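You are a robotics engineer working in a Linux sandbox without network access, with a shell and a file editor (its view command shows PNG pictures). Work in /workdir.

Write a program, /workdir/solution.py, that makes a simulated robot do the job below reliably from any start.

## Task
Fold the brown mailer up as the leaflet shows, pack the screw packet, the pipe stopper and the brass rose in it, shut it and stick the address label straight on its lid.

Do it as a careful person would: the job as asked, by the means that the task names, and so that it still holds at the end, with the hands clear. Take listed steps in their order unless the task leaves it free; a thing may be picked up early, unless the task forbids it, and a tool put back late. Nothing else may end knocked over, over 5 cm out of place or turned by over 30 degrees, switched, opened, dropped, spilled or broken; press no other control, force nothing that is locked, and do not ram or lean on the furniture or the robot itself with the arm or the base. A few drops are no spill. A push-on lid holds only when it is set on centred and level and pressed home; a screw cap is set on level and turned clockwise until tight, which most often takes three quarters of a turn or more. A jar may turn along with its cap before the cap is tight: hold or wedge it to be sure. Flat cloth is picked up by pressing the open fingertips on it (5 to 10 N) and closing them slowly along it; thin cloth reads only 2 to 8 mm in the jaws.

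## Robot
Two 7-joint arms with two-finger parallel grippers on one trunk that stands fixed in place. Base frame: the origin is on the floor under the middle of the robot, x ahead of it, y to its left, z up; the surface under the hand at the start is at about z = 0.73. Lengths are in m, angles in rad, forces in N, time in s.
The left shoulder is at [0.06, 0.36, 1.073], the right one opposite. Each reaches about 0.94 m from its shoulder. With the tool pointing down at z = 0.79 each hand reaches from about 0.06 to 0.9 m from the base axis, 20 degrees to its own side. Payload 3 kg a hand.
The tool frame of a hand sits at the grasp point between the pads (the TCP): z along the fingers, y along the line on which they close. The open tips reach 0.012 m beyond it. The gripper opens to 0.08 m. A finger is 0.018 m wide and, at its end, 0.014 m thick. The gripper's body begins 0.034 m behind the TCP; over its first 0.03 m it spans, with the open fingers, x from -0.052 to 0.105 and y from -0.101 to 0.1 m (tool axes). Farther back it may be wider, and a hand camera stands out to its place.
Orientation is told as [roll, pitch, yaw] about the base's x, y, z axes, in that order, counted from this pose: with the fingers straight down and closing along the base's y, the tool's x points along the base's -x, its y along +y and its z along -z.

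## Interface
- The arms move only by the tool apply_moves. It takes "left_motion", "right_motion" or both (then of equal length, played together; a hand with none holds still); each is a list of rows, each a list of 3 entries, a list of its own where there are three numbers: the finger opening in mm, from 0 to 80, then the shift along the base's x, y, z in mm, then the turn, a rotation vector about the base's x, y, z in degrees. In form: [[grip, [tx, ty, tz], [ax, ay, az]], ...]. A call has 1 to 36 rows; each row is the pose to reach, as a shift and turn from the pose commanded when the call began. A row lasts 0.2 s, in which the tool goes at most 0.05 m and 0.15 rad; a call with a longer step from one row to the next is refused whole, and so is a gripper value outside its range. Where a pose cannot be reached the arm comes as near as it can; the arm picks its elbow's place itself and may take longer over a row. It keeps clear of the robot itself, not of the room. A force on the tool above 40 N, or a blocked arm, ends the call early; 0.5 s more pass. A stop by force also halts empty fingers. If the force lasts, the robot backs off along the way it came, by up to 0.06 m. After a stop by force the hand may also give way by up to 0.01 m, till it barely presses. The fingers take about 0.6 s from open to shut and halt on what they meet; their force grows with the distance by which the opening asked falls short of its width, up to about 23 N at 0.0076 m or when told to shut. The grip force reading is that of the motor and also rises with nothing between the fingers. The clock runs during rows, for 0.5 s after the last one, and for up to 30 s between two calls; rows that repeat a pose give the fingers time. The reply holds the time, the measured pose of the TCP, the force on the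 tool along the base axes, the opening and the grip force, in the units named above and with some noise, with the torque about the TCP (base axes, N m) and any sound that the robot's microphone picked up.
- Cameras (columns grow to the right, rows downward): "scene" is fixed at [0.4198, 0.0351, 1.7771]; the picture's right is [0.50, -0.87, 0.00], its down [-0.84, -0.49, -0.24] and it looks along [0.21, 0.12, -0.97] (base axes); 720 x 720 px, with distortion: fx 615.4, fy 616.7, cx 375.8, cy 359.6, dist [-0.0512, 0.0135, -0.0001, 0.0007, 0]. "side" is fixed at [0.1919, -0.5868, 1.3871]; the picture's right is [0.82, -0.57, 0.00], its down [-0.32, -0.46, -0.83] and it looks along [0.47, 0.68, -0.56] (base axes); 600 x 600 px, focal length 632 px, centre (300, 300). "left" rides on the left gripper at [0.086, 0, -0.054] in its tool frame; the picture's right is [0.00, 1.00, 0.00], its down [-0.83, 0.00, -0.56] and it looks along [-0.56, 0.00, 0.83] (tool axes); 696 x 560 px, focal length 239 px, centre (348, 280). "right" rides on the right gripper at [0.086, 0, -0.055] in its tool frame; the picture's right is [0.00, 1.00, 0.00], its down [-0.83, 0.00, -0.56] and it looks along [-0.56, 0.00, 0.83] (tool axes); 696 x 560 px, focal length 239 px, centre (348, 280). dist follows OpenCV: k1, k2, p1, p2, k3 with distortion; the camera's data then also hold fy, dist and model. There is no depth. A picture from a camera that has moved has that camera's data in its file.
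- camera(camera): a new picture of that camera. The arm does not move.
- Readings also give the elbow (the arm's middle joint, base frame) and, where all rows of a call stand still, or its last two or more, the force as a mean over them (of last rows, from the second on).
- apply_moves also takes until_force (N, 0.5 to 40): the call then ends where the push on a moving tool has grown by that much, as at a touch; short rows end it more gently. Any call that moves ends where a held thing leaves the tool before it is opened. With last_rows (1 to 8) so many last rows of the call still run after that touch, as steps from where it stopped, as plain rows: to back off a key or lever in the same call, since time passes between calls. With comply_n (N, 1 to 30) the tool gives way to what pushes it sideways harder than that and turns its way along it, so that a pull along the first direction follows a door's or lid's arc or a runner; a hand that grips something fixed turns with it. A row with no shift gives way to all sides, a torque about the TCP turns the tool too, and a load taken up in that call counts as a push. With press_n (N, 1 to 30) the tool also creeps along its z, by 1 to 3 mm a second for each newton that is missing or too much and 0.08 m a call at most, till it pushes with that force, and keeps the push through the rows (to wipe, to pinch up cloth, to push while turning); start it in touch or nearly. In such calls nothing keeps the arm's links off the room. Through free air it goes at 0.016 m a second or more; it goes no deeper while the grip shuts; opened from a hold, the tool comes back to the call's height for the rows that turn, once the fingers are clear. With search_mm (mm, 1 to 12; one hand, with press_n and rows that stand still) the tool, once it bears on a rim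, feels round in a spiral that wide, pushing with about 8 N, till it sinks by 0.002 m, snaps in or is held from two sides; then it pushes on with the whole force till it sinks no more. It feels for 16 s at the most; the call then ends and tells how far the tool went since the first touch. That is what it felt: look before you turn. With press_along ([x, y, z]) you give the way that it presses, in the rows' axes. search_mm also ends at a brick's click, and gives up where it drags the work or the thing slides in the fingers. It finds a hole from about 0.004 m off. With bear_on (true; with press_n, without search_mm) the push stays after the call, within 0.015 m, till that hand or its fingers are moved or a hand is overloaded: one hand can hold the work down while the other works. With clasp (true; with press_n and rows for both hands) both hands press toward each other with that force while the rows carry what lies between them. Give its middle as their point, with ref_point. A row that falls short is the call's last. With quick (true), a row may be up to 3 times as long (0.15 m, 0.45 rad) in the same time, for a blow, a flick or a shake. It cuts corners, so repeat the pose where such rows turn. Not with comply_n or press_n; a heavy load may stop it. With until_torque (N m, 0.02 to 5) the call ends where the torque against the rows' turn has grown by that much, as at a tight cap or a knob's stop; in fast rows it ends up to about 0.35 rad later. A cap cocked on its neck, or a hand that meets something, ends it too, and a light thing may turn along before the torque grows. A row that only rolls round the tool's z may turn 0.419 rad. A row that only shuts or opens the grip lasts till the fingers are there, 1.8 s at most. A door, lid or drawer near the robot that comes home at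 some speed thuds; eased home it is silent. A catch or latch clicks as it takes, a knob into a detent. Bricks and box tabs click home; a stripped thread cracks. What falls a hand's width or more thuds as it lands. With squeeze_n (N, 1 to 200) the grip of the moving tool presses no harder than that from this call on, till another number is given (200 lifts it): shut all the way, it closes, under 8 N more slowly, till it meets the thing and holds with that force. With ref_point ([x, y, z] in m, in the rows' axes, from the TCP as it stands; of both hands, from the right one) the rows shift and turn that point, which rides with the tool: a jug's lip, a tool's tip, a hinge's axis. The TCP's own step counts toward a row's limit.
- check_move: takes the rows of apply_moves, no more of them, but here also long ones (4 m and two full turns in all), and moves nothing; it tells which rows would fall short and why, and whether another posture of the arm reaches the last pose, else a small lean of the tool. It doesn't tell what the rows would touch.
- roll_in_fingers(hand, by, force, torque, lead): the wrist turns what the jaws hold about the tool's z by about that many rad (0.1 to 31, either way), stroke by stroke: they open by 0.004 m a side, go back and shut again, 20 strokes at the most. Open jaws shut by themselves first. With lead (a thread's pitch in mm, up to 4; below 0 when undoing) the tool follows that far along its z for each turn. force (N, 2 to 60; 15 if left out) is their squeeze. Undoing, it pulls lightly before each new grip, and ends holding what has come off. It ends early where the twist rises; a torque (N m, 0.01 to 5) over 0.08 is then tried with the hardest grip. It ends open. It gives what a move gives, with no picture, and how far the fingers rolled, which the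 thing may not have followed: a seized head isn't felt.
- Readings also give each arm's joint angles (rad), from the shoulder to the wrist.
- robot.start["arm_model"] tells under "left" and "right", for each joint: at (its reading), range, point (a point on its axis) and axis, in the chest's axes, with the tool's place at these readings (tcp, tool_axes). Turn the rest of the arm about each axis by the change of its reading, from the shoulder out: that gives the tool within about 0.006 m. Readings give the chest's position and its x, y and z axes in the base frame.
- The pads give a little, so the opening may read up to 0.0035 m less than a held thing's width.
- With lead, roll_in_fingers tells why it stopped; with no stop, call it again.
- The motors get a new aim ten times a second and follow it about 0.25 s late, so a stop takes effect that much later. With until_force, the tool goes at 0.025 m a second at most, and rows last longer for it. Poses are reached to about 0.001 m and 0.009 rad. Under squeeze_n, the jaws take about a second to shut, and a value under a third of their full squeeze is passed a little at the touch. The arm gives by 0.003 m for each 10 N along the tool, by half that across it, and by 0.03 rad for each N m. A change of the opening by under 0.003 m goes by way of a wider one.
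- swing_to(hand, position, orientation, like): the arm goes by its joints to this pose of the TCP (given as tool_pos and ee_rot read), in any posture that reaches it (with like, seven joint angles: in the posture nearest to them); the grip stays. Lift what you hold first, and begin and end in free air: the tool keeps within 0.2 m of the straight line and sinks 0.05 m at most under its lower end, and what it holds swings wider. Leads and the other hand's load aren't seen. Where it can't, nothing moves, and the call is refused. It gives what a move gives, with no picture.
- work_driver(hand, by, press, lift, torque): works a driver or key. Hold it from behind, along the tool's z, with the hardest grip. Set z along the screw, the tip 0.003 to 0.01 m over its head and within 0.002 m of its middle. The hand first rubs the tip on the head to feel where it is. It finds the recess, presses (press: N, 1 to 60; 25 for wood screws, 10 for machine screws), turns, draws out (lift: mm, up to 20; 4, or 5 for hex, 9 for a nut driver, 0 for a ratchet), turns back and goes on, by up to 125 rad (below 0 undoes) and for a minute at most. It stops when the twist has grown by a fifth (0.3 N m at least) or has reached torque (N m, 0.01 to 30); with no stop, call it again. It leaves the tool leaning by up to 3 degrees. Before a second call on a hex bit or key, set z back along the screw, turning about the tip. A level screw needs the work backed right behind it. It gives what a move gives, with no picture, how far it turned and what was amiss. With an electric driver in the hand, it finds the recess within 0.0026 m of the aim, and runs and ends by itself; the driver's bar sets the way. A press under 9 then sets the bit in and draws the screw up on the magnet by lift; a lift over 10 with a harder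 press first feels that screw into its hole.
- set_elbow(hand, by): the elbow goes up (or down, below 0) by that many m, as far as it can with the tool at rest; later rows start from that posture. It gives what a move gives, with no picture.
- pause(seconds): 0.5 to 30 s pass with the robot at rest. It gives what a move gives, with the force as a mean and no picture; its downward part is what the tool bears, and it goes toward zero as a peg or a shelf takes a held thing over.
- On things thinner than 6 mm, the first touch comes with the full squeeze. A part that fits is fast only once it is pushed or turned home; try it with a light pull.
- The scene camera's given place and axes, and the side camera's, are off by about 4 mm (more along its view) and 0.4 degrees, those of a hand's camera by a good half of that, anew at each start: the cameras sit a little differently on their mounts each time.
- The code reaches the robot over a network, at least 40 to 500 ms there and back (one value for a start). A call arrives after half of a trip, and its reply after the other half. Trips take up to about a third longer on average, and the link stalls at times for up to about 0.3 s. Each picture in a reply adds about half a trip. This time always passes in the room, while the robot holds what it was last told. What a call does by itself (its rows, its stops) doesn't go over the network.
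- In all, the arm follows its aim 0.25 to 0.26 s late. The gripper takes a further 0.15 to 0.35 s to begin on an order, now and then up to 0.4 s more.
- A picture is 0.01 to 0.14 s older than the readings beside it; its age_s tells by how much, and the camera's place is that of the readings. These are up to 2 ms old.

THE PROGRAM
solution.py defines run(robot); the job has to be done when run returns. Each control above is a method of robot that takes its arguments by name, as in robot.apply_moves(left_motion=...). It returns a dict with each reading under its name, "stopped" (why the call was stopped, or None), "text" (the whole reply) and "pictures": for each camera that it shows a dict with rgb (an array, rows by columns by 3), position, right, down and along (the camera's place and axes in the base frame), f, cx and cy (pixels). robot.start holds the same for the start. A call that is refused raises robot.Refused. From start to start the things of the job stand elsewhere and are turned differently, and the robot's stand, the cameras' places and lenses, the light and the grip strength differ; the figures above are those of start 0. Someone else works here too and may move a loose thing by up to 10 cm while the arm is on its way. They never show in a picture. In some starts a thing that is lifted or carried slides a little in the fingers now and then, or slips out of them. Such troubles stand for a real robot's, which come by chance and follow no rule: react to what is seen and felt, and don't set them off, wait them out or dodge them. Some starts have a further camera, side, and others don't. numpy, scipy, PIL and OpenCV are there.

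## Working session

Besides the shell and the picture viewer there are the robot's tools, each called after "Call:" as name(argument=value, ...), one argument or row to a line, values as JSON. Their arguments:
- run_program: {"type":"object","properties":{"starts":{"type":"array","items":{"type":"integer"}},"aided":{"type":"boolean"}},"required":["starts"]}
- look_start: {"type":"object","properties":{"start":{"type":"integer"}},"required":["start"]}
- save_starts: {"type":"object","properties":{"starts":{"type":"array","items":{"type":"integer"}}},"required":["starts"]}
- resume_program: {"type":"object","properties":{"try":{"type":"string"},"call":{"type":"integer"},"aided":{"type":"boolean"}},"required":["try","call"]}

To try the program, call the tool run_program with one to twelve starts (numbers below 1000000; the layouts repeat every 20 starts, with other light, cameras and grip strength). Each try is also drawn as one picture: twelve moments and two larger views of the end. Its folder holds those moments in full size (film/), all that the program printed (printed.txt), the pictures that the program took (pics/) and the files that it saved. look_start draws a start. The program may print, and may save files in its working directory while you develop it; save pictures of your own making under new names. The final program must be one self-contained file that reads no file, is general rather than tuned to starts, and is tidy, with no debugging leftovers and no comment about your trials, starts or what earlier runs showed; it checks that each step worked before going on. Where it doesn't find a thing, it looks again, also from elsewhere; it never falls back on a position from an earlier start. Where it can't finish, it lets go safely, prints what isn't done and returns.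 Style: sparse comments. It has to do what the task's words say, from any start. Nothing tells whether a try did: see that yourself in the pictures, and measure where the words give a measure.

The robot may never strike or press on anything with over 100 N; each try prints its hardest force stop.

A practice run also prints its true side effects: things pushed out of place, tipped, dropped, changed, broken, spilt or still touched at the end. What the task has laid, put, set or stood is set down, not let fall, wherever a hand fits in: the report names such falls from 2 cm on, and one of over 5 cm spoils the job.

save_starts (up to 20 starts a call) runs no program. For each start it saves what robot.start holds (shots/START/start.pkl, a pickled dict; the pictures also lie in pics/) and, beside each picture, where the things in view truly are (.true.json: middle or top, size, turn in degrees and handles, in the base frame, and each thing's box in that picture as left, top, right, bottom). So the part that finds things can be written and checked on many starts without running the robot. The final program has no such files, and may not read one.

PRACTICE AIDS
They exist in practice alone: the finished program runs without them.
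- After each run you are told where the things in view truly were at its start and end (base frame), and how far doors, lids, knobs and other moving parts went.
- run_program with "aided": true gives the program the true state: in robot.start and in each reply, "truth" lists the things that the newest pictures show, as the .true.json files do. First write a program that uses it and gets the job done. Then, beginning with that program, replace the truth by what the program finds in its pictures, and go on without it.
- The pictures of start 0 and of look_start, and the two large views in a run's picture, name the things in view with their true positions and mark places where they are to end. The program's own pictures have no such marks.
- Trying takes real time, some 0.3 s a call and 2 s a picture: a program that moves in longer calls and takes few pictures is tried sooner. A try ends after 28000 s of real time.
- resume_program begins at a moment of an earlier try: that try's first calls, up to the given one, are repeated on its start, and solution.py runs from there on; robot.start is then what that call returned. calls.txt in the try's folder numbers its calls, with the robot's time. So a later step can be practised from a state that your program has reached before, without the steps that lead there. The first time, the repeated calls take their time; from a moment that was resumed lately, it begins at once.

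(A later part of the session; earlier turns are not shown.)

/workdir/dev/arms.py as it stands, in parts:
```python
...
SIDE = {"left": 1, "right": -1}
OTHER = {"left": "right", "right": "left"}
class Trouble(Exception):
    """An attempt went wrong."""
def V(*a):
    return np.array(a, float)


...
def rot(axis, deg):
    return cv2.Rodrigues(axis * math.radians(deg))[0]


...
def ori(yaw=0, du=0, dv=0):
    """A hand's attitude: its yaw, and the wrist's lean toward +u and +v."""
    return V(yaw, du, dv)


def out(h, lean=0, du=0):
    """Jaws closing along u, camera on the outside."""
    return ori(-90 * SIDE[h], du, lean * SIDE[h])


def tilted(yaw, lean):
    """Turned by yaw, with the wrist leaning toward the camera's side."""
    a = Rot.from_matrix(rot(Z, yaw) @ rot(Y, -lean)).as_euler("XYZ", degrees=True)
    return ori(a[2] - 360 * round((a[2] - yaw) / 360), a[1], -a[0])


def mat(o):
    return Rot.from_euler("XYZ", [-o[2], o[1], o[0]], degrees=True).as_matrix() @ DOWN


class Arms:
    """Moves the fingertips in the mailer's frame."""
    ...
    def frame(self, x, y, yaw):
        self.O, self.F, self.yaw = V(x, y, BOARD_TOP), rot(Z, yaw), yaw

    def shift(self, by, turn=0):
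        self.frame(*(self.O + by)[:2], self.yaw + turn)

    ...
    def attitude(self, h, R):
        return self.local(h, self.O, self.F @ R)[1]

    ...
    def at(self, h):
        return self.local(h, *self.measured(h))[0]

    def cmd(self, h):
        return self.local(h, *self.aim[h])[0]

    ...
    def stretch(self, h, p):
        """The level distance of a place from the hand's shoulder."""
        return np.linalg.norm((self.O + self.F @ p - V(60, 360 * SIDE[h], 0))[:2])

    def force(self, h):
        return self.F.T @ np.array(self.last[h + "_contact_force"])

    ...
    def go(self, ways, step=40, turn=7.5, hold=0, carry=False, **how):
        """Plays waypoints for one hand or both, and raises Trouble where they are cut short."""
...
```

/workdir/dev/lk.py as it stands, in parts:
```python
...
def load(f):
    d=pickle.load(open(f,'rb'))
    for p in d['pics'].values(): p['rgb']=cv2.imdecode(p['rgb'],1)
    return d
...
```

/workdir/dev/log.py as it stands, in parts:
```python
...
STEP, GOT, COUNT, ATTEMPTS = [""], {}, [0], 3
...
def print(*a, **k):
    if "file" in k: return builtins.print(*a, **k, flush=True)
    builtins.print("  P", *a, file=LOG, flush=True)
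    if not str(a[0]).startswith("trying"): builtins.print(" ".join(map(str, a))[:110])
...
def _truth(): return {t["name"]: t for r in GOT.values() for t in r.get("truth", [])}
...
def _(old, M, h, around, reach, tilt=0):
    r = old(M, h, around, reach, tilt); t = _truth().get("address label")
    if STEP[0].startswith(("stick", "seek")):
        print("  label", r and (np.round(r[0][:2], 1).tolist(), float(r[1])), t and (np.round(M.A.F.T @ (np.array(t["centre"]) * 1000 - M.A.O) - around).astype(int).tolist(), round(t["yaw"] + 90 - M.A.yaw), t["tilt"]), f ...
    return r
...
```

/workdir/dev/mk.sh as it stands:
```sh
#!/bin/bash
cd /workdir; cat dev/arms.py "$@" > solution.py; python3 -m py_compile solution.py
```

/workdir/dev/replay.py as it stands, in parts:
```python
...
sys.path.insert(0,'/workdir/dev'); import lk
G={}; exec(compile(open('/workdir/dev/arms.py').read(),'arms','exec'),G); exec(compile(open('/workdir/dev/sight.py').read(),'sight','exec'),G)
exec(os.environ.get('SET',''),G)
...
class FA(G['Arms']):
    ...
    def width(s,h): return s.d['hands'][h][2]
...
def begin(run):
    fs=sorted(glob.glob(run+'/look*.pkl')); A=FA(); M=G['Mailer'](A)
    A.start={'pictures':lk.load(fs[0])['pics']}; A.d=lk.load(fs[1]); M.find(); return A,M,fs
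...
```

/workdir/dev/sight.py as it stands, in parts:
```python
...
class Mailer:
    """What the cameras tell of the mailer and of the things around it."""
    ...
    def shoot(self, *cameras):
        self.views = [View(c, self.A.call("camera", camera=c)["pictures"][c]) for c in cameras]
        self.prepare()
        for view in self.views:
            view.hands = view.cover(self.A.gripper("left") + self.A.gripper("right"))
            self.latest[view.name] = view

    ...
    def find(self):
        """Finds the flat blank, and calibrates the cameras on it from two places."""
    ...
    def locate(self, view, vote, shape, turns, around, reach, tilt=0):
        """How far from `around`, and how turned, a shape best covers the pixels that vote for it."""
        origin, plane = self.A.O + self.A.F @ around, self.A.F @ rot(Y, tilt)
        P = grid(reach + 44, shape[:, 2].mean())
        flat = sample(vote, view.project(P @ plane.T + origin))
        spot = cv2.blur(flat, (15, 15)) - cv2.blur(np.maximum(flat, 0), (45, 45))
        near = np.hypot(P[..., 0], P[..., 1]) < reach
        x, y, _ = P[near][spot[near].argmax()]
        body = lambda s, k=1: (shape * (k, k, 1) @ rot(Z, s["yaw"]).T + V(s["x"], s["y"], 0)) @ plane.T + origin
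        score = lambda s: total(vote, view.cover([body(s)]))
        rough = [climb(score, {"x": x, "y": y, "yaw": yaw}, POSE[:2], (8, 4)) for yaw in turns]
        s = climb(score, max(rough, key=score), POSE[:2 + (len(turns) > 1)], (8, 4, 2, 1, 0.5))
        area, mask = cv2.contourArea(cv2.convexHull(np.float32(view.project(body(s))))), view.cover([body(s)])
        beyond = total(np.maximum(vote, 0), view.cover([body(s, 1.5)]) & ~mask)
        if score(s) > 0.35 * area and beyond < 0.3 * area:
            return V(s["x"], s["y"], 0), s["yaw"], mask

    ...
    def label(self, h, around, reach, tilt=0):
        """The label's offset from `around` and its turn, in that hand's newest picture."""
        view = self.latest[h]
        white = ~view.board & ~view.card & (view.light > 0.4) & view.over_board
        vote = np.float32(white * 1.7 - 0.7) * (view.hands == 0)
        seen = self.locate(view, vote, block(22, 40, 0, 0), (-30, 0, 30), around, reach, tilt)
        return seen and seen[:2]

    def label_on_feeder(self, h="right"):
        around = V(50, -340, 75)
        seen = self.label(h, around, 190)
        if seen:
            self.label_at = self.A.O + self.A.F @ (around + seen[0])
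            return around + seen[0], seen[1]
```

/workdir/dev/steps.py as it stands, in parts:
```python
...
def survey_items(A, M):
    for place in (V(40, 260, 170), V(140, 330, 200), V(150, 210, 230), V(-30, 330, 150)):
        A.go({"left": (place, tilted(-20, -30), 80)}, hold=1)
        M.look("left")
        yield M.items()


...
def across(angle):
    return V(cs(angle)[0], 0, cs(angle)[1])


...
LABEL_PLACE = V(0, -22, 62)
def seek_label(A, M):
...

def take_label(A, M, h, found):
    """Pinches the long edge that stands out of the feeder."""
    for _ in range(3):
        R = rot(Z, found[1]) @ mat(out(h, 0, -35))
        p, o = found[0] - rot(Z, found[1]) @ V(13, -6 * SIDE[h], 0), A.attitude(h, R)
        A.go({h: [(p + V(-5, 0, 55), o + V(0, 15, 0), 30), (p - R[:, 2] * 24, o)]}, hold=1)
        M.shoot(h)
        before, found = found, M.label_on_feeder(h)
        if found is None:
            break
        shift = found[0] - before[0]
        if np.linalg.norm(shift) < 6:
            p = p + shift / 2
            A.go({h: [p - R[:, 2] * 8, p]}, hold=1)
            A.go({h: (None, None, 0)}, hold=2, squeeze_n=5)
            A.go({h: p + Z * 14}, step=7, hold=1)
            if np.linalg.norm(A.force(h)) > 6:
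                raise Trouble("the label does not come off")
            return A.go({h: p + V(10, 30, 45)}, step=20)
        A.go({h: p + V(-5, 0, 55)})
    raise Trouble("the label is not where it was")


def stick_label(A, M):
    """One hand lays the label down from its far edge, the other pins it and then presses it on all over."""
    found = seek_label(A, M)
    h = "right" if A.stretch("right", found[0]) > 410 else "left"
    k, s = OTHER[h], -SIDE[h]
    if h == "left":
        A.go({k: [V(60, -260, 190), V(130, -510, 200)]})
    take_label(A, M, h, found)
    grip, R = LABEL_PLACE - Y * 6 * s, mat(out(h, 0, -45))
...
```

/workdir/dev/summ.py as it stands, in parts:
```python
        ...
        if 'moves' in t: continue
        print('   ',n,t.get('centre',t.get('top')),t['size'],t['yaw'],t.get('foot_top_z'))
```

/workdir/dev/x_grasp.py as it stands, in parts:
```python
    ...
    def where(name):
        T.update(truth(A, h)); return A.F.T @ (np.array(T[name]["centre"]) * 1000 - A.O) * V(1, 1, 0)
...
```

View /workdir/dev/a.png

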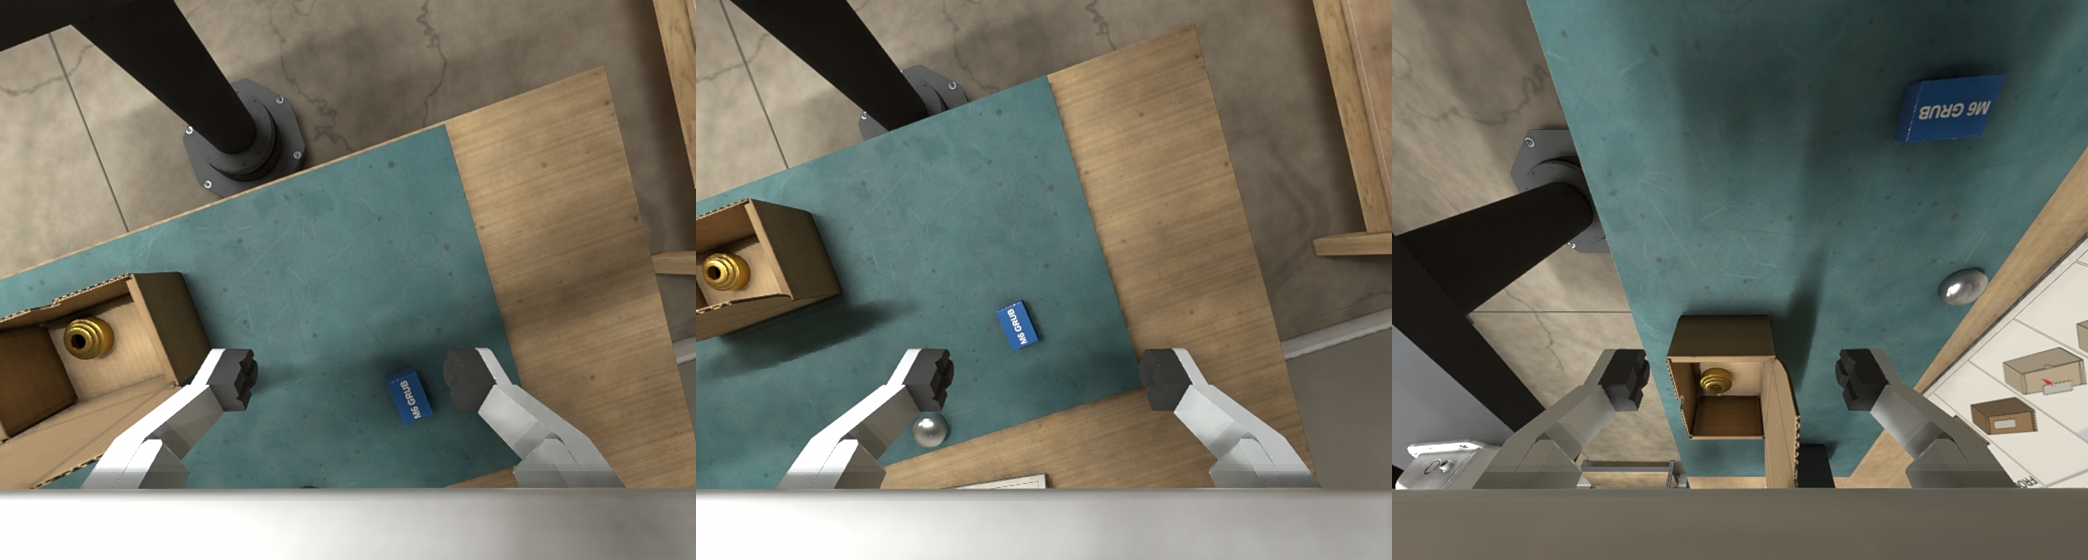

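```bash
cd /workdir; cp dev/steps.py dev/old/steps082.py; cp dev/sight.py dev/old/sight082.py; python3 - <<'E'
s=open('dev/steps.py').read()
def rep(a,b):
    global s
    assert s.count(a)==1,(s.count(a),a)
    s=s.replace(a,b)
rep('''    for place in (V(40, 260, 170), V(140, 330, 200), V(150, 210, 230), V(-30, 330, 150)):
        A.go({"left": (place, tilted(-20, -30), 80)}, hold=1)''','''    for place in (V(30, 270, 170), V(140, 300, 190), V(-30, 330, 200), V(100, 220, 150)):
        A.go({"left": (place, out("left"), 80)}, hold=1)''')
a=s.index('def take_label'); b=s.index('def stick_label')
s=s[:a]+'''LEAN, LIFT = 45, 15


def take_label(A, M, h, found):
    """Lifts the edge that stands out of the feeder on the lower pad before the pinch, so that the label does not kink."""
    def on_pad(du, dz, g):
        return found[0] + T @ (V(du - 22, 6 * SIDE[h], dz) + across(LEAN - 90) * 9 + across(LEAN) * g / 2), o, g

    for _ in range(3):
        T = rot(Z, found[1])
        o = A.attitude(h, T @ mat(out(h, 0, -LEAN)))
        above = on_pad(-4, 58, 28)[0], o + V(0, 20, 0), 28
        A.go({h: [above, on_pad(-20, 16, 28)]}, hold=1)
        M.shoot(h)
        before, found = found[0], M.label_on_feeder(h)
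        if found is None:
            break
        if np.linalg.norm(found[0] - before) < 6:
            found = (found[0] + before) / 2, 0
            A.go({h: [on_pad(-9, 2, 28), on_pad(-4, -3, 28)]}, hold=1)
            A.go({h: [on_pad(-1, -1, 24), on_pad(0, LIFT / 4, 20), on_pad(LIFT / 12, LIFT / 2, 16), on_pad(LIFT / 4, LIFT, 8)]}, step=3, hold=2)
            A.go({h: (None, None, 0)}, hold=2, squeeze_n=5)
            A.go({h: A.cmd(h) + Z * 14}, step=7, hold=1)
            if np.linalg.norm(A.force(h)) > 6:
                raise Trouble("the label does not come off")
            return A.go({h: A.cmd(h) + V(5, 30, 25)}, step=20)
        A.go({h: above})
    raise Trouble("the label is not where it was")


'''+s[b:]
open('dev/steps.py','w').write(s)
s=open('dev/sight.py').read()
rep('''        white = ~view.board & ~view.card & (view.light > 0.4) & view.over_board
        vote = np.float32(white * 1.7 - 0.7) * (view.hands == 0)''','''        white = ~view.board & ~view.card & (view.light > 0.4)
        vote = np.float32(np.where(white, view.over_board, -0.7)) * (view.hands == 0)''')
rep('''        if score(s) > 0.35 * area and beyond < 0.3 * area:''','''        if score(s) > 0.35 * area and beyond < 0.3 * area and math.hypot(s["x"], s["y"]) < reach:''')
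open('dev/sight.py','w').write(s)
E
cat > dev/x_pinch.py <<'E'

VAR = {(585,-14):(35,8),(388,-40):(45,15),(538,-140):(35,15),(435,-121):(45,15),(538,-40):(35,22),(491,-40):(45,8),(488,60):(45,22),(438,-40):(45,22),(488,10):(35,15),(443,-21):(45,8),(388,10):(45,22),(588,-90):(45,15)}
def run(robot):
    global LEAN, LIFT
    A = Arms(robot); M = Mailer(A); M.find(); STEP[0] = "stick"
    LEAN, LIFT = VAR[min(VAR, key=lambda k: np.hypot(*(A.O[:2] - k)))]
    found = seek_label(A, M)
    h = "right" if A.stretch("right", found[0]) > 410 else "left"
    k, s = OTHER[h], -SIDE[h]
    if A.O[0] < 450: A.shift(X * (450 - A.O[0])); found = found[0] - X * (450 - 388 if h == "left" else 0), found[1]; found = (A.F.T @ (M.label_at - A.O), found[1])
    if h == "left":
        A.go({k: [V(60, -260, 190), V(130, -510, 200)]})
    try:
        take_label(A, M, h, found)
        grip, R = LABEL_PLACE - Y * 6 * s, mat(out(h, 0, -45))
        over = grip + V(-3, 0, 40)
        A.go({h: [(over + Z * 25, out(h, 0, -45)), over]}, step=20)
        A.go({k: [(V(60, 190 * s, 215), None, 80), (V(105, 35 * s, 215), ori(-155 * s))]}, hold=1)
        M.shoot(h, k)
        around = A.at(h) + R[:, 2] * 13 + Y * 6 * s
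        seen = M.label(k, around, 35, 45); t = _truth()["address label"]
        print(h[0], LEAN, LIFT, "w%.0f" % A.width(h), seen and (np.round(seen[0][:2], 1).tolist(), float(seen[1])), "T", np.round(A.F.T @ (np.array(t["centre"]) * 1000 - A.O) - around).tolist(), round(t["yaw"] + 90 - A.yaw), t["tilt"], round(1000 * np.diff(t.get("foot_top_z", [0, 0]))[0]))
    except Trouble as e:
        print(LEAN, LIFT, e)
E
bash dev/mk.sh dev/sight.py dev/steps.py dev/log.py dev/x_pinch.py; OMP_NUM_THREADS=1 python3 - <<'E'
import sys; sys.path.insert(0,'dev')
from replay import *
for run,i in (('runs/082_start61',30),('runs/082_start75',31)):
    A,M,fs=begin(run); d=A.d=lk.load(fs[i]); A.frame(*d['was']); c=list(d['pics'])[0]; M.shoot(c); t=d['truth']['address label']
    print(c,M.label_on_feeder(c),A.F.T@(np.array(t['centre'])*1000-A.O))
E
```

```text
left None [ -11.57710287 -313.54382456   75.        ]
left None [   1.86601921 -313.72884072   75.        ]
```

Call:
run_program(
  starts=[80,81,82,83,84,85,86,88,90,91,95,99],
  aided=true,
)

```text
start 80: the program ran to its end; ended at 40 s after 21 calls; force stops 0; side effects: parcel label is still touched; picture: runs/083_start80/film.png
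truly, at the start (base frame, m): brown mailer middle [0.585, -0.014, 0.743], turned -90.0 degrees; screw packet middle [0.663, 0.37, 0.75], turned 72.0 degrees; brown mailer inside top [0.589, -0.014, 0.745], turned -90.0 degrees; pipe stopper middle [0.655, 0.289, 0.75], turned -81.0 degrees; brass rose middle [0.762, 0.161, 0.75], turned -32.0 degrees; address label middle [0.639, -0.314, 0.817], turned -90.0 degrees; brown mailer right inner wall middle [0.584, -0.196, 0.743], turned to -0.0 degrees (shut 90.0, open 0.0); brown mailer right wall top middle [0.584, -0.164, 0.743], turned to -0.0 degrees (shut 90.0, open 0.0); brown mailer right outer wall middle [0.584, -0.132, 0.743], turned to 0.0 degrees (shut 90.0, open 0.0); brown mailer right front ear middle [0.505, -0.121, 0.743], turned to -0.0 degrees (shut 90.0, open 0.0); brown mailer right back ear middle [0.664, -0.121, 0.743], turned to 0.0 degrees (shut 90.0, open 0.0); brown mailer left inner wall middle [0.585, 0.169, 0.743], turned to -0.0 degrees (shut 90.0, open 0.0); label feeder middle [0.7, -0.314, 0.779], turned -90.0 degrees; brown mailer front wall middle [0.504, -0.013, 0.743], turned to 0.0 degrees (shut 90.0, open 0.0); brown mailer left wall top middle [0.585, 0.137, 0.743], turned to -0.0 degrees (shut 90.0, open 0.0); brown mailer back wall middle [0.666, -0.014, 0.743], turned to -0.0 degrees (shut 90.0, open 0.0)
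truly, at the end (base frame, m): brown mailer middle [0.585, -0.014, 0.743], turned -90.0 degrees; screw packet middle [0.663, 0.37, 0.75], turned 72.0 degrees; brown mailer inside top [0.589, -0.014, 0.745], turned -90.0 degrees; pipe stopper middle [0.655, 0.289, 0.75], turned -81.0 degrees; brass rose middle [0.762, 0.161, 0.75], turned -32.0 degrees; address label middle [0.59, -0.036, 0.839], turned -90.0 degrees; brown mailer front wall middle [0.504, -0.013, 0.743], turned to 0.0 degrees (shut 90.0, open 0.0); brown mailer right outer wall middle [0.585, -0.132, 0.743], turned to -0.0 degrees (shut 90.0, open 0.0); brown mailer back wall middle [0.666, -0.014, 0.743], turned to -0.0 degrees (shut 90.0, open 0.0); teal job board middle [0.66, -0.014, 0.736], turned -90.0 degrees; brown mailer right front ear middle [0.505, -0.121, 0.743], turned to -0.0 degrees (shut 90.0, open 0.0); brown mailer right back ear middle [0.664, -0.121, 0.743], turned to 0.0 degrees (shut 90.0, open 0.0); brown mailer right wall top middle [0.584, -0.164, 0.743], turned to 0.0 degrees (shut 90.0, open 0.0); brown mailer left outer wall middle [0.585, 0.104, 0.743], turned to -0.0 degrees (shut 90.0, open 0.0); brown mailer left front ear middle [0.506, 0.094, 0.743], turned to -0.0 degrees (shut 90.0, open 0.0); brown mailer right inner wall middle [0.584, -0.196, 0.743], turned to 0.0 degrees (shut 90.0, open 0.0)
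truly, parts that move: brown mailer right inner wall turns from 90 (shut) to 0 (open) degrees: -0 at the start, -0 to -0 on the way, 0 at the end; brown mailer right wall top turns from 90 (shut) to 0 (open) degrees: -0 at the start, -0 to -0 on the way, 0 at the end; brown mailer right outer wall turns from 90 (shut) to 0 (open) degrees: 0 at the start, 0 to 0 on the way, -0 at the end; brown mailer right front ear turns from 90 (shut) to 0 (open) degrees: -0 at the start, -0 to -0 on the way, -0 at the end; brown mailer right back ear turns from 90 (shut) to 0 (open) degrees: 0 at the start, 0 to 0 on the way, 0 at the end; brown mailer left inner wall turns from 90 (shut) to 0 (open) degrees: -0 at the start, -0 to -0 on the way, 0 at the end; brown mailer front wall turns from 90 (shut) to 0 (open) degrees: 0 at the start, 0 to 0 on the way, 0 at the end; brown mailer left wall top turns from 90 (shut) to 0 (open) degrees: -0 at the start, -0 to -0 on the way, 0 at the end
r 35 8 w0 ([-1.5, -0.5], 0.5) T [0.0, 1.0, 4.0] 0 27 24

start 81: the program ran to its end; ended at 49 s after 22 calls; force stops 0; side effects: parcel label is still touched; picture: runs/083_start81/film.png
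truly, at the start (base frame, m): brown mailer middle [0.388, -0.04, 0.743], turned -90.0 degrees; screw packet middle [0.58, 0.282, 0.75], turned -101.0 degrees; brown mailer inside top [0.392, -0.04, 0.745], turned -90.0 degrees; pipe stopper middle [0.602, 0.148, 0.75], turned 93.0 degrees; brass rose middle [0.469, 0.335, 0.75], turned -179.0 degrees; address label middle [0.443, -0.34, 0.817], turned -90.0 degrees; label feeder middle [0.504, -0.34, 0.779], turned -90.0 degrees; brown mailer right back ear middle [0.468, -0.147, 0.743], turned to 0.0 degrees (shut 90.0, open 0.0); brown mailer right lid wing middle [0.549, -0.138, 0.743], turned to 0.0 degrees (shut 90.0, open 0.0); brown mailer right wall top middle [0.388, -0.191, 0.743], turned to -0.0 degrees (shut 90.0, open 0.0); brown mailer right inner wall middle [0.388, -0.223, 0.743], turned to -0.0 degrees (shut 90.0, open 0.0); brown mailer right outer wall middle [0.388, -0.158, 0.743], turned to 0.0 degrees (shut 90.0, open 0.0); brown mailer lid middle [0.548, -0.04, 0.743], turned to -0.0 degrees (shut 90.0, open 0.0); brown mailer back wall middle [0.469, -0.04, 0.743], turned to -0.0 degrees (shut 90.0, open 0.0); brown mailer left lid wing middle [0.549, 0.058, 0.743], turned to 0.0 degrees (shut 90.0, open 0.0); teal job board middle [0.463, -0.04, 0.736], turned -90.0 degrees
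truly, at the end (base frame, m): brown mailer middle [0.388, -0.04, 0.743], turned -90.0 degrees; screw packet middle [0.58, 0.282, 0.75], turned -101.0 degrees; brown mailer inside top [0.392, -0.04, 0.745], turned -90.0 degrees; pipe stopper middle [0.602, 0.148, 0.75], turned 93.0 degrees; brass rose middle [0.469, 0.335, 0.75], turned -179.0 degrees; address label middle [0.46, -0.062, 0.835], turned -91.0 degrees; brown mailer back wall middle [0.469, -0.04, 0.743], turned to -0.0 degrees (shut 90.0, open 0.0); teal job board middle [0.463, -0.04, 0.736], turned -90.0 degrees; brown mailer right back ear middle [0.468, -0.147, 0.743], turned to 0.0 degrees (shut 90.0, open 0.0); brown mailer lid middle [0.548, -0.04, 0.743], turned to 0.0 degrees (shut 90.0, open 0.0); brown mailer right outer wall middle [0.388, -0.158, 0.743], turned to -0.0 degrees (shut 90.0, open 0.0); brown mailer left back ear middle [0.468, 0.067, 0.743], turned to 0.0 degrees (shut 90.0, open 0.0); brown mailer front wall middle [0.307, -0.04, 0.743], turned to 0.0 degrees (shut 90.0, open 0.0); brown mailer right lid wing middle [0.549, -0.138, 0.743], turned to 0.0 degrees (shut 90.0, open 0.0); brown mailer left outer wall middle [0.388, 0.078, 0.743], turned to -0.0 degrees (shut 90.0, open 0.0); brown mailer right wall top middle [0.388, -0.191, 0.743], turned to 0.0 degrees (shut 90.0, open 0.0)
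truly, parts that move: brown mailer right back ear turns from 90 (shut) to 0 (open) degrees: 0 at the start, 0 to 0 on the way, 0 at the end; brown mailer right lid wing turns from 90 (shut) to 0 (open) degrees: 0 at the start, 0 to 0 on the way, 0 at the end; brown mailer right wall top turns from 90 (shut) to 0 (open) degrees: -0 at the start, -0 to -0 on the way, 0 at the end; brown mailer right inner wall turns from 90 (shut) to 0 (open) degrees: -0 at the start, -0 to -0 on the way, 0 at the end; brown mailer right outer wall turns from 90 (shut) to 0 (open) degrees: 0 at the start, 0 to 0 on the way, -0 at the end; brown mailer lid turns from 90 (shut) to 0 (open) degrees: -0 at the start, -0 to -0 on the way, 0 at the end; brown mailer back wall turns from 90 (shut) to 0 (open) degrees: -0 at the start, -0 to -0 on the way, -0 at the end; brown mailer left lid wing turns from 90 (shut) to 0 (open) degrees: 0 at the start, 0 to 0 on the way, 0 at the end
l 45 15 w0 ([6.0, -1.5], -2.25) T [5.0, -1.0, 1.0] -1 25 24

start 82: the program ran to its end; ended at 43 s after 21 calls; force stops 0; side effects: parcel label is still touched; picture: runs/083_start82/film.png
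truly, at the start (base frame, m): brown mailer middle [0.538, -0.14, 0.743], turned -90.0 degrees; screw packet middle [0.613, 0.215, 0.75], turned 27.0 degrees; brown mailer inside top [0.542, -0.14, 0.745], turned -90.0 degrees; pipe stopper middle [0.779, 0.132, 0.75], turned -18.0 degrees; brass rose middle [0.686, 0.204, 0.75], turned -171.0 degrees; address label middle [0.593, -0.44, 0.817], turned -90.0 degrees; brown mailer right front ear middle [0.459, -0.247, 0.743], turned to -0.0 degrees (shut 90.0, open 0.0); brown mailer right outer wall middle [0.538, -0.258, 0.743], turned to 0.0 degrees (shut 90.0, open 0.0); brown mailer right wall top middle [0.538, -0.291, 0.743], turned to -0.0 degrees (shut 90.0, open 0.0); brown mailer right inner wall middle [0.538, -0.323, 0.743], turned to -0.0 degrees (shut 90.0, open 0.0); brown mailer front wall middle [0.457, -0.14, 0.743], turned to 0.0 degrees (shut 90.0, open 0.0); brown mailer right back ear middle [0.618, -0.247, 0.743], turned to 0.0 degrees (shut 90.0, open 0.0); brown mailer back wall middle [0.619, -0.14, 0.743], turned to -0.0 degrees (shut 90.0, open 0.0); teal job board middle [0.613, -0.14, 0.736], turned -90.0 degrees; brown mailer left front ear middle [0.458, -0.032, 0.743], turned to -0.0 degrees (shut 90.0, open 0.0); brown mailer right lid wing middle [0.699, -0.238, 0.743], turned to 0.0 degrees (shut 90.0, open 0.0)
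truly, at the end (base frame, m): brown mailer middle [0.538, -0.14, 0.743], turned -90.0 degrees; screw packet middle [0.613, 0.215, 0.75], turned 27.0 degrees; brown mailer inside top [0.542, -0.14, 0.745], turned -90.0 degrees; pipe stopper middle [0.779, 0.132, 0.75], turned -18.0 degrees; brass rose middle [0.686, 0.204, 0.75], turned -171.0 degrees; address label middle [0.543, -0.161, 0.836], turned -90.0 degrees; brown mailer front wall middle [0.457, -0.14, 0.743], turned to 0.0 degrees (shut 90.0, open 0.0); brown mailer right outer wall middle [0.538, -0.258, 0.743], turned to -0.0 degrees (shut 90.0, open 0.0); brown mailer back wall middle [0.619, -0.14, 0.743], turned to -0.0 degrees (shut 90.0, open 0.0); teal job board middle [0.613, -0.14, 0.736], turned -90.0 degrees; brown mailer right front ear middle [0.459, -0.247, 0.743], turned to -0.0 degrees (shut 90.0, open 0.0); brown mailer right back ear middle [0.618, -0.247, 0.743], turned to 0.0 degrees (shut 90.0, open 0.0); brown mailer right wall top middle [0.538, -0.291, 0.743], turned to 0.0 degrees (shut 90.0, open 0.0); brown mailer left outer wall middle [0.538, -0.022, 0.743], turned to -0.0 degrees (shut 90.0, open 0.0); brown mailer left front ear middle [0.458, -0.032, 0.743], turned to -0.0 degrees (shut 90.0, open 0.0); brown mailer right inner wall middle [0.538, -0.323, 0.743], turned to 0.0 degrees (shut 90.0, open 0.0)
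truly, parts that move: brown mailer right front ear turns from 90 (shut) to 0 (open) degrees: -0 at the start, -0 to -0 on the way, -0 at the end; brown mailer right outer wall turns from 90 (shut) to 0 (open) degrees: 0 at the start, 0 to 0 on the way, -0 at the end; brown mailer right wall top turns from 90 (shut) to 0 (open) degrees: -0 at the start, -0 to -0 on the way, 0 at the end; brown mailer right inner wall turns from 90 (shut) to 0 (open) degrees: -0 at the start, -0 to -0 on the way, 0 at the end; brown mailer front wall turns from 90 (shut) to 0 (open) degrees: 0 at the start, 0 to 0 on the way, 0 at the end; brown mailer right back ear turns from 90 (shut) to 0 (open) degrees: 0 at the start, 0 to 0 on the way, 0 at the end; brown mailer back wall turns from 90 (shut) to 0 (open) degrees: -0 at the start, -0 to -0 on the way, -0 at the end; brown mailer left front ear turns from 90 (shut) to 0 (open) degrees: -0 at the start, -0 to -0 on the way, -0 at the end
r 35 15 w1 None T [-2.0, 1.0, 1.0] 0 46 33

start 83: the program ran to its end; ended at 40 s after 21 calls; force stops 0; side effects: parcel label is still touched; picture: runs/083_start83/film.png
truly, at the start (base frame, m): brown mailer middle [0.435, -0.121, 0.743], turned -90.0 degrees; screw packet middle [0.474, 0.23, 0.75], turned -100.0 degrees; brown mailer inside top [0.439, -0.121, 0.745], turned -90.0 degrees; pipe stopper middle [0.682, 0.036, 0.75], turned -131.0 degrees; brass rose middle [0.577, 0.097, 0.75], turned -155.0 degrees; address label middle [0.49, -0.421, 0.817], turned -90.0 degrees; label feeder middle [0.551, -0.421, 0.779], turned -90.0 degrees; brown mailer right inner wall middle [0.435, -0.303, 0.743], turned to -0.0 degrees (shut 90.0, open 0.0);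 brown mailer right wall top middle [0.435, -0.272, 0.743], turned to -0.0 degrees (shut 90.0, open 0.0); brown mailer right back ear middle [0.514, -0.228, 0.743], turned to 0.0 degrees (shut 90.0, open 0.0); brown mailer left inner wall middle [0.435, 0.062, 0.743], turned to -0.0 degrees (shut 90.0, open 0.0); brown mailer left back ear middle [0.514, -0.013, 0.743], turned to 0.0 degrees (shut 90.0, open 0.0); brown mailer left lid wing middle [0.595, -0.022, 0.743], turned to 0.0 degrees (shut 90.0, open 0.0); brown mailer right outer wall middle [0.435, -0.239, 0.743], turned to 0.0 degrees (shut 90.0, open 0.0); brown mailer left wall top middle [0.435, 0.03, 0.743], turned to -0.0 degrees (shut 90.0, open 0.0); brown mailer right lid wing middle [0.595, -0.219, 0.743], turned to 0.0 degrees (shut 90.0, open 0.0)
truly, at the end (base frame, m): brown mailer middle [0.435, -0.121, 0.743], turned -90.0 degrees; screw packet middle [0.474, 0.23, 0.75], turned -100.0 degrees; brown mailer inside top [0.439, -0.121, 0.745], turned -90.0 degrees; pipe stopper middle [0.682, 0.036, 0.75], turned -131.0 degrees; brass rose middle [0.577, 0.097, 0.75], turned -155.0 degrees; address label middle [0.458, -0.144, 0.835], turned -89.0 degrees; brown mailer back wall middle [0.516, -0.121, 0.743], turned to -0.0 degrees (shut 90.0, open 0.0); brown mailer front wall middle [0.354, -0.121, 0.743], turned to 0.0 degrees (shut 90.0, open 0.0); teal job board middle [0.51, -0.121, 0.736], turned -90.0 degrees; brown mailer right outer wall middle [0.435, -0.239, 0.743], turned to -0.0 degrees (shut 90.0, open 0.0); brown mailer right back ear middle [0.514, -0.228, 0.743], turned to 0.0 degrees (shut 90.0, open 0.0); brown mailer right front ear middle [0.355, -0.228, 0.743], turned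 to -0.0 degrees (shut 90.0, open 0.0); brown mailer right wall top middle [0.435, -0.272, 0.743], turned to 0.0 degrees (shut 90.0, open 0.0); brown mailer left outer wall middle [0.435, -0.003, 0.743], turned to -0.0 degrees (shut 90.0, open 0.0); brown mailer right inner wall middle [0.435, -0.303, 0.743], turned to 0.0 degrees (shut 90.0, open 0.0); brown mailer left back ear middle [0.514, -0.013, 0.743], turned to 0.0 degrees (shut 90.0, open 0.0)
truly, parts that move: brown mailer right inner wall turns from 90 (shut) to 0 (open) degrees: -0 at the start, -0 to -0 on the way, 0 at the end; brown mailer right wall top turns from 90 (shut) to 0 (open) degrees: -0 at the start, -0 to -0 on the way, 0 at the end; brown mailer right back ear turns from 90 (shut) to 0 (open) degrees: 0 at the start, 0 to 0 on the way, 0 at the end; brown mailer left inner wall turns from 90 (shut) to 0 (open) degrees: -0 at the start, -0 to -0 on the way, 0 at the end; brown mailer left back ear turns from 90 (shut) to 0 (open) degrees: 0 at the start, 0 to 0 on the way, 0 at the end; brown mailer left lid wing turns from 90 (shut) to 0 (open) degrees: 0 at the start, 0 to 0 on the way, 0 at the end; brown mailer right outer wall turns from 90 (shut) to 0 (open) degrees: 0 at the start, 0 to 0 on the way, -0 at the end; brown mailer left wall top turns from 90 (shut) to 0 (open) degrees: -0 at the start, -0 to -0 on the way, 0 at the end
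r 45 15 w0 None T [4.0, -0.0, -0.0] 1 25 27

start 84: the program ran to its end; ended at 40 s after 21 calls; force stops 0; side effects: parcel label is still touched; picture: runs/083_start84/film.png
truly, at the start (base frame, m): brown mailer middle [0.538, -0.04, 0.743], turned -90.0 degrees; screw packet middle [0.724, 0.279, 0.75], turned 75.0 degrees; brown mailer inside top [0.542, -0.04, 0.745], turned -90.0 degrees; pipe stopper middle [0.741, 0.197, 0.75], turned 131.0 degrees; brass rose middle [0.54, 0.261, 0.75], turned -79.0 degrees; address label middle [0.593, -0.34, 0.817], turned -90.0 degrees; brown mailer right outer wall middle [0.538, -0.158, 0.743], turned to 0.0 degrees (shut 90.0, open 0.0); brown mailer right wall top middle [0.538, -0.191, 0.743], turned to -0.0 degrees (shut 90.0, open 0.0); brown mailer right front ear middle [0.458, -0.147, 0.743], turned to -0.0 degrees (shut 90.0, open 0.0); brown mailer right inner wall middle [0.538, -0.223, 0.743], turned to -0.0 degrees (shut 90.0, open 0.0); brown mailer right back ear middle [0.618, -0.147, 0.743], turned to 0.0 degrees (shut 90.0, open 0.0); brown mailer front wall middle [0.457, -0.04, 0.743], turned to 0.0 degrees (shut 90.0, open 0.0); brown mailer back wall middle [0.619, -0.04, 0.743], turned to -0.0 degrees (shut 90.0, open 0.0); teal job board middle [0.613, -0.04, 0.736], turned -90.0 degrees; brown mailer left inner wall middle [0.538, 0.143, 0.743], turned to -0.0 degrees (shut 90.0, open 0.0); brown mailer right lid wing middle [0.699, -0.138, 0.743], turned to 0.0 degrees (shut 90.0, open 0.0)
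truly, at the end (base frame, m): brown mailer middle [0.538, -0.04, 0.743], turned -90.0 degrees; screw packet middle [0.724, 0.279, 0.75], turned 75.0 degrees; brown mailer inside top [0.542, -0.04, 0.745], turned -90.0 degrees; pipe stopper middle [0.741, 0.197, 0.75], turned 131.0 degrees; brass rose middle [0.54, 0.261, 0.75], turned -79.0 degrees; address label middle [0.544, -0.061, 0.834], turned -90.0 degrees; brown mailer front wall middle [0.457, -0.04, 0.743], turned to 0.0 degrees (shut 90.0, open 0.0); brown mailer right outer wall middle [0.538, -0.158, 0.743], turned to -0.0 degrees (shut 90.0, open 0.0); brown mailer back wall middle [0.619, -0.04, 0.743], turned to -0.0 degrees (shut 90.0, open 0.0); teal job board middle [0.613, -0.04, 0.736], turned -90.0 degrees; brown mailer right front ear middle [0.458, -0.147, 0.743], turned to -0.0 degrees (shut 90.0, open 0.0); brown mailer right back ear middle [0.618, -0.147, 0.743], turned to 0.0 degrees (shut 90.0, open 0.0); brown mailer right wall top middle [0.538, -0.191, 0.743], turned to 0.0 degrees (shut 90.0, open 0.0); brown mailer left outer wall middle [0.538, 0.078, 0.743], turned to -0.0 degrees (shut 90.0, open 0.0); brown mailer left front ear middle [0.458, 0.068, 0.743], turned to -0.0 degrees (shut 90.0, open 0.0); brown mailer right inner wall middle [0.538, -0.223, 0.743], turned to 0.0 degrees (shut 90.0, open 0.0)
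truly, parts that move: brown mailer right outer wall turns from 90 (shut) to 0 (open) degrees: 0 at the start, 0 to 0 on the way, -0 at the end; brown mailer right wall top turns from 90 (shut) to 0 (open) degrees: -0 at the start, -0 to -0 on the way, 0 at the end; brown mailer right front ear turns from 90 (shut) to 0 (open) degrees: -0 at the start, -0 to -0 on the way, -0 at the end; brown mailer right inner wall turns from 90 (shut) to 0 (open) degrees: -0 at the start, -0 to -0 on the way, 0 at the end; brown mailer right back ear turns from 90 (shut) to 0 (open) degrees: 0 at the start, 0 to 0 on the way, 0 at the end; brown mailer front wall turns from 90 (shut) to 0 (open) degrees: 0 at the start, 0 to 0 on the way, 0 at the end; brown mailer back wall turns from 90 (shut) to 0 (open) degrees: -0 at the start, -0 to -0 on the way, -0 at the end; brown mailer left inner wall turns from 90 (shut) to 0 (open) degrees: -0 at the start, -0 to -0 on the way, 0 at the end
r 35 22 w0 ([1.0, 2.0], 0.5) T [1.0, 1.0, -2.0] 0 46 33

start 85: the program ran to its end; ended at 46 s after 21 calls; force stops 0; side effects: parcel label is still touched; picture: runs/083_start85/film.png
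truly, at the start (base frame, m): brown mailer middle [0.491, -0.04, 0.743], turned -90.0 degrees; screw packet middle [0.659, 0.13, 0.75], turned 81.0 degrees; brown mailer inside top [0.495, -0.04, 0.745], turned -90.0 degrees; pipe stopper middle [0.449, 0.264, 0.75], turned 6.0 degrees; brass rose middle [0.59, 0.155, 0.75], turned -108.0 degrees; address label middle [0.546, -0.34, 0.817], turned -90.0 degrees; label feeder middle [0.607, -0.339, 0.779], turned -90.0 degrees; brown mailer right inner wall middle [0.491, -0.222, 0.743], turned to -0.0 degrees (shut 90.0, open 0.0); brown mailer right wall top middle [0.491, -0.19, 0.743], turned to -0.0 degrees (shut 90.0, open 0.0); brown mailer right back ear middle [0.57, -0.147, 0.743], turned to 0.0 degrees (shut 90.0, open 0.0); brown mailer right outer wall middle [0.491, -0.158, 0.743], turned to 0.0 degrees (shut 90.0, open 0.0); brown mailer right lid wing middle [0.651, -0.138, 0.743], turned to 0.0 degrees (shut 90.0, open 0.0); brown mailer right front ear middle [0.411, -0.147, 0.743], turned to -0.0 degrees (shut 90.0, open 0.0); brown mailer left inner wall middle [0.491, 0.143, 0.743], turned to -0.0 degrees (shut 90.0, open 0.0); brown mailer back wall middle [0.572, -0.04, 0.743], turned to -0.0 degrees (shut 90.0, open 0.0); teal job board middle [0.566, -0.04, 0.736], turned -90.0 degrees
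truly, at the end (base frame, m): brown mailer middle [0.491, -0.04, 0.743], turned -90.0 degrees; screw packet middle [0.659, 0.13, 0.75], turned 81.0 degrees; brown mailer inside top [0.495, -0.04, 0.745], turned -90.0 degrees; pipe stopper middle [0.45, 0.264, 0.75], turned 6.0 degrees; brass rose middle [0.59, 0.155, 0.75], turned -108.0 degrees; address label middle [0.497, -0.061, 0.835], turned -90.0 degrees; brown mailer front wall middle [0.41, -0.04, 0.743], turned to 0.0 degrees (shut 90.0, open 0.0); brown mailer right outer wall middle [0.491, -0.158, 0.743], turned to -0.0 degrees (shut 90.0, open 0.0); brown mailer back wall middle [0.572, -0.04, 0.743], turned to -0.0 degrees (shut 90.0, open 0.0); teal job board middle [0.566, -0.04, 0.736], turned -90.0 degrees; brown mailer right front ear middle [0.411, -0.147, 0.743], turned to -0.0 degrees (shut 90.0, open 0.0); brown mailer right back ear middle [0.57, -0.147, 0.743], turned to 0.0 degrees (shut 90.0, open 0.0); brown mailer right wall top middle [0.491, -0.19, 0.743], turned to 0.0 degrees (shut 90.0, open 0.0); brown mailer left outer wall middle [0.491, 0.078, 0.743], turned to -0.0 degrees (shut 90.0, open 0.0); brown mailer left front ear middle [0.411, 0.068, 0.743], turned to -0.0 degrees (shut 90.0, open 0.0); brown mailer right inner wall middle [0.491, -0.222, 0.743], turned to 0.0 degrees (shut 90.0, open 0.0)
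truly, parts that move: brown mailer right inner wall turns from 90 (shut) to 0 (open) degrees: -0 at the start, -0 to -0 on the way, 0 at the end; brown mailer right wall top turns from 90 (shut) to 0 (open) degrees: -0 at the start, -0 to -0 on the way, 0 at the end; brown mailer right back ear turns from 90 (shut) to 0 (open) degrees: 0 at the start, 0 to 0 on the way, 0 at the end; brown mailer right outer wall turns from 90 (shut) to 0 (open) degrees: 0 at the start, 0 to 0 on the way, -0 at the end; brown mailer right lid wing turns from 90 (shut) to 0 (open) degrees: 0 at the start, 0 to 0 on the way, 0 at the end; brown mailer right front ear turns from 90 (shut) to 0 (open) degrees: -0 at the start, -0 to -0 on the way, -0 at the end; brown mailer left inner wall turns from 90 (shut) to 0 (open) degrees: -0 at the start, -0 to -0 on the way, 0 at the end; brown mailer back wall turns from 90 (shut) to 0 (open) degrees: -0 at the start, -0 to -0 on the way, -0 at the end
r 45 8 w1 None T [-1.0, 1.0, 1.0] 0 46 33

start 86: the program crashed; ended at 31 s after 22 calls; force stops 0; side effects: none; picture: runs/083_start86/film.png
truly, at the start (base frame, m): brown mailer middle [0.488, 0.06, 0.743], turned -90.0 degrees; screw packet middle [0.6, 0.247, 0.75], turned 53.0 degrees; brown mailer inside top [0.492, 0.06, 0.745], turned -90.0 degrees; pipe stopper middle [0.542, 0.409, 0.75], turned -90.0 degrees; brass rose middle [0.61, 0.332, 0.75], turned 151.0 degrees; address label middle [0.543, -0.24, 0.817], turned -90.0 degrees; brown mailer right outer wall middle [0.488, -0.058, 0.743], turned to 0.0 degrees (shut 90.0, open 0.0); brown mailer right wall top middle [0.488, -0.091, 0.743], turned to -0.0 degrees (shut 90.0, open 0.0); brown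 mailer right inner wall middle [0.488, -0.123, 0.743], turned to -0.0 degrees (shut 90.0, open 0.0); brown mailer right front ear middle [0.408, -0.047, 0.743], turned to -0.0 degrees (shut 90.0, open 0.0); brown mailer right back ear middle [0.568, -0.047, 0.743], turned to 0.0 degrees (shut 90.0, open 0.0); brown mailer left inner wall middle [0.488, 0.243, 0.743], turned to -0.0 degrees (shut 90.0, open 0.0); brown mailer front wall middle [0.407, 0.06, 0.743], turned to 0.0 degrees (shut 90.0, open 0.0); brown mailer left wall top middle [0.488, 0.211, 0.743], turned to -0.0 degrees (shut 90.0, open 0.0); brown mailer back wall middle [0.569, 0.06, 0.743], turned to -0.0 degrees (shut 90.0, open 0.0); label feeder middle [0.604, -0.24, 0.779], turned -90.0 degrees
truly, at the end (base frame, m): brown mailer middle [0.488, 0.06, 0.743], turned -90.0 degrees; screw packet middle [0.6, 0.247, 0.75], turned 53.0 degrees; brown mailer inside top [0.492, 0.06, 0.745], turned -90.0 degrees; pipe stopper middle [0.542, 0.409, 0.75], turned -90.0 degrees; brass rose middle [0.61, 0.332, 0.75], turned 151.0 degrees; address label middle [0.543, -0.24, 0.817], turned -90.0 degrees; brown mailer right inner wall middle [0.488, -0.123, 0.743], turned to -0.0 degrees (shut 90.0, open 0.0); brown mailer left inner wall middle [0.488, 0.243, 0.743], turned to -0.0 degrees (shut 90.0, open 0.0); brown mailer right wall top middle [0.488, -0.091, 0.743], turned to -0.0 degrees (shut 90.0, open 0.0); brown mailer left wall top middle [0.488, 0.211, 0.743], turned to -0.0 degrees (shut 90.0, open 0.0); brown mailer right outer wall middle [0.488, -0.058, 0.743], turned to 0.0 degrees (shut 90.0, open 0.0); brown mailer left outer wall middle [0.488, 0.178, 0.743], turned to 0.0 degrees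 (shut 90.0, open 0.0); label feeder middle [0.604, -0.24, 0.779], turned -90.0 degrees; brown mailer left back ear middle [0.568, 0.168, 0.743], turned to 0.0 degrees (shut 90.0, open 0.0); brown mailer right back ear middle [0.568, -0.047, 0.743], turned to 0.0 degrees (shut 90.0, open 0.0); brown mailer right front ear middle [0.408, -0.047, 0.743], turned to -0.0 degrees (shut 90.0, open 0.0)
truly, parts that move: brown mailer right outer wall turns from 90 (shut) to 0 (open) degrees: 0 at the start, 0 to 0 on the way, 0 at the end; brown mailer right wall top turns from 90 (shut) to 0 (open) degrees: -0 at the start, -0 to -0 on the way, -0 at the end; brown mailer right inner wall turns from 90 (shut) to 0 (open) degrees: -0 at the start, -0 to -0 on the way, -0 at the end; brown mailer right front ear turns from 90 (shut) to 0 (open) degrees: -0 at the start, -0 to -0 on the way, -0 at the end; brown mailer right back ear turns from 90 (shut) to 0 (open) degrees: 0 at the start, 0 to 0 on the way, 0 at the end; brown mailer left inner wall turns from 90 (shut) to 0 (open) degrees: -0 at the start, -0 to -0 on the way, -0 at the end; brown mailer front wall turns from 90 (shut) to 0 (open) degrees: 0 at the start, 0 to 0 on the way, 0 at the end; brown mailer left wall top turns from 90 (shut) to 0 (open) degrees: -0 at the start, -0 to -0 on the way, -0 at the end
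Traceback (most recent call last):
  File "solution.py", line 1359, in run
    A = Arms(robot); M = Mailer(A); M.find(); STEP[0] = "stick"
                                    ~~~~~~^^
  File "solution.py", line 1292, in <lambda>
    new = lambda *a, **k: f(old, *a, **k)
                          ~^^^^^^^^^^^^^^
  File "solution.py", line 1330, in _
    GOT["start"] = M.A.robot.start; _dump(M, "start", {}, M.angle, (0, 0, 0)); old(M)
                                                                               ~~~^^^
  File "solution.py", line 541, in find
    raise Trouble("the flat mailer is not to be seen")
<run_path>.Trouble: the flat mailer is not to be seen

start 88: the program ran to its end; ended at 43 s after 21 calls; force stops 0; side effects: none; picture: runs/083_start88/film.png
truly, at the start (base frame, m): brown mailer middle [0.438, -0.04, 0.743], turned -90.0 degrees; screw packet middle [0.523, 0.224, 0.75], turned -109.0 degrees; brown mailer inside top [0.442, -0.04, 0.745], turned -90.0 degrees; pipe stopper middle [0.415, 0.3, 0.75], turned -7.0 degrees; brass rose middle [0.649, 0.3, 0.75], turned -109.0 degrees; address label middle [0.493, -0.34, 0.817], turned -90.0 degrees; brown mailer right wall top middle [0.438, -0.191, 0.743], turned to -0.0 degrees (shut 90.0, open 0.0); brown mailer right inner wall middle [0.438, -0.223, 0.743], turned to -0.0 degrees (shut 90.0, open 0.0); brown mailer right back ear middle [0.518, -0.147, 0.743], turned to 0.0 degrees (shut 90.0, open 0.0); brown mailer right outer wall middle [0.438, -0.158, 0.743], turned to 0.0 degrees (shut 90.0, open 0.0); label feeder middle [0.554, -0.34, 0.779], turned -90.0 degrees; brown mailer right lid wing middle [0.599, -0.138, 0.743], turned to 0.0 degrees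 (shut 90.0, open 0.0); brown mailer right front ear middle [0.358, -0.147, 0.743], turned to -0.0 degrees (shut 90.0, open 0.0); brown mailer back wall middle [0.519, -0.04, 0.743], turned to -0.0 degrees (shut 90.0, open 0.0); teal job board middle [0.513, -0.04, 0.736], turned -90.0 degrees; brown mailer lid middle [0.598, -0.04, 0.743], turned to -0.0 degrees (shut 90.0, open 0.0)
truly, at the end (base frame, m): brown mailer middle [0.438, -0.04, 0.743], turned -90.0 degrees; screw packet middle [0.523, 0.224, 0.75], turned -109.0 degrees; brown mailer inside top [0.442, -0.04, 0.745], turned -90.0 degrees; pipe stopper middle [0.415, 0.3, 0.75], turned -7.0 degrees; brass rose middle [0.649, 0.3, 0.75], turned -109.0 degrees; address label middle [0.493, -0.34, 0.817], turned -90.0 degrees; brown mailer back wall middle [0.519, -0.04, 0.743], turned to -0.0 degrees (shut 90.0, open 0.0); brown mailer front wall middle [0.357, -0.04, 0.743], turned to 0.0 degrees (shut 90.0, open 0.0); teal job board middle [0.513, -0.04, 0.736], turned -90.0 degrees; brown mailer right outer wall middle [0.438, -0.158, 0.743], turned to -0.0 degrees (shut 90.0, open 0.0); brown mailer right back ear middle [0.518, -0.147, 0.743], turned to 0.0 degrees (shut 90.0, open 0.0); brown mailer right front ear middle [0.358, -0.147, 0.743], turned to -0.0 degrees (shut 90.0, open 0.0); brown mailer right wall top middle [0.438, -0.191, 0.743], turned to 0.0 degrees (shut 90.0, open 0.0); brown mailer left outer wall middle [0.438, 0.078, 0.743], turned to -0.0 degrees (shut 90.0, open 0.0); brown mailer right inner wall middle [0.438, -0.223, 0.743], turned to 0.0 degrees (shut 90.0, open 0.0); brown mailer left back ear middle [0.518, 0.068, 0.743], turned to 0.0 degrees (shut 90.0, open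 0.0)
truly, parts that move: brown mailer right wall top turns from 90 (shut) to 0 (open) degrees: -0 at the start, -0 to -0 on the way, 0 at the end; brown mailer right inner wall turns from 90 (shut) to 0 (open) degrees: -0 at the start, -0 to -0 on the way, 0 at the end; brown mailer right back ear turns from 90 (shut) to 0 (open) degrees: 0 at the start, 0 to 0 on the way, 0 at the end; brown mailer right outer wall turns from 90 (shut) to 0 (open) degrees: 0 at the start, 0 to 0 on the way, -0 at the end; brown mailer right lid wing turns from 90 (shut) to 0 (open) degrees: 0 at the start, 0 to 0 on the way, 0 at the end; brown mailer right front ear turns from 90 (shut) to 0 (open) degrees: -0 at the start, -0 to -0 on the way, -0 at the end; brown mailer back wall turns from 90 (shut) to 0 (open) degrees: -0 at the start, -0 to -0 on the way, -0 at the end; brown mailer lid turns from 90 (shut) to 0 (open) degrees: -0 at the start, -0 to -0 on the way, -0 at the end
r 45 22 w0 None T [37.0, -278.0, -17.0] 0 0 1

start 90: the program ran to its end; ended at 40 s after 21 calls; force stops 0; side effects: parcel label is still touched; picture: runs/083_start90/film.png
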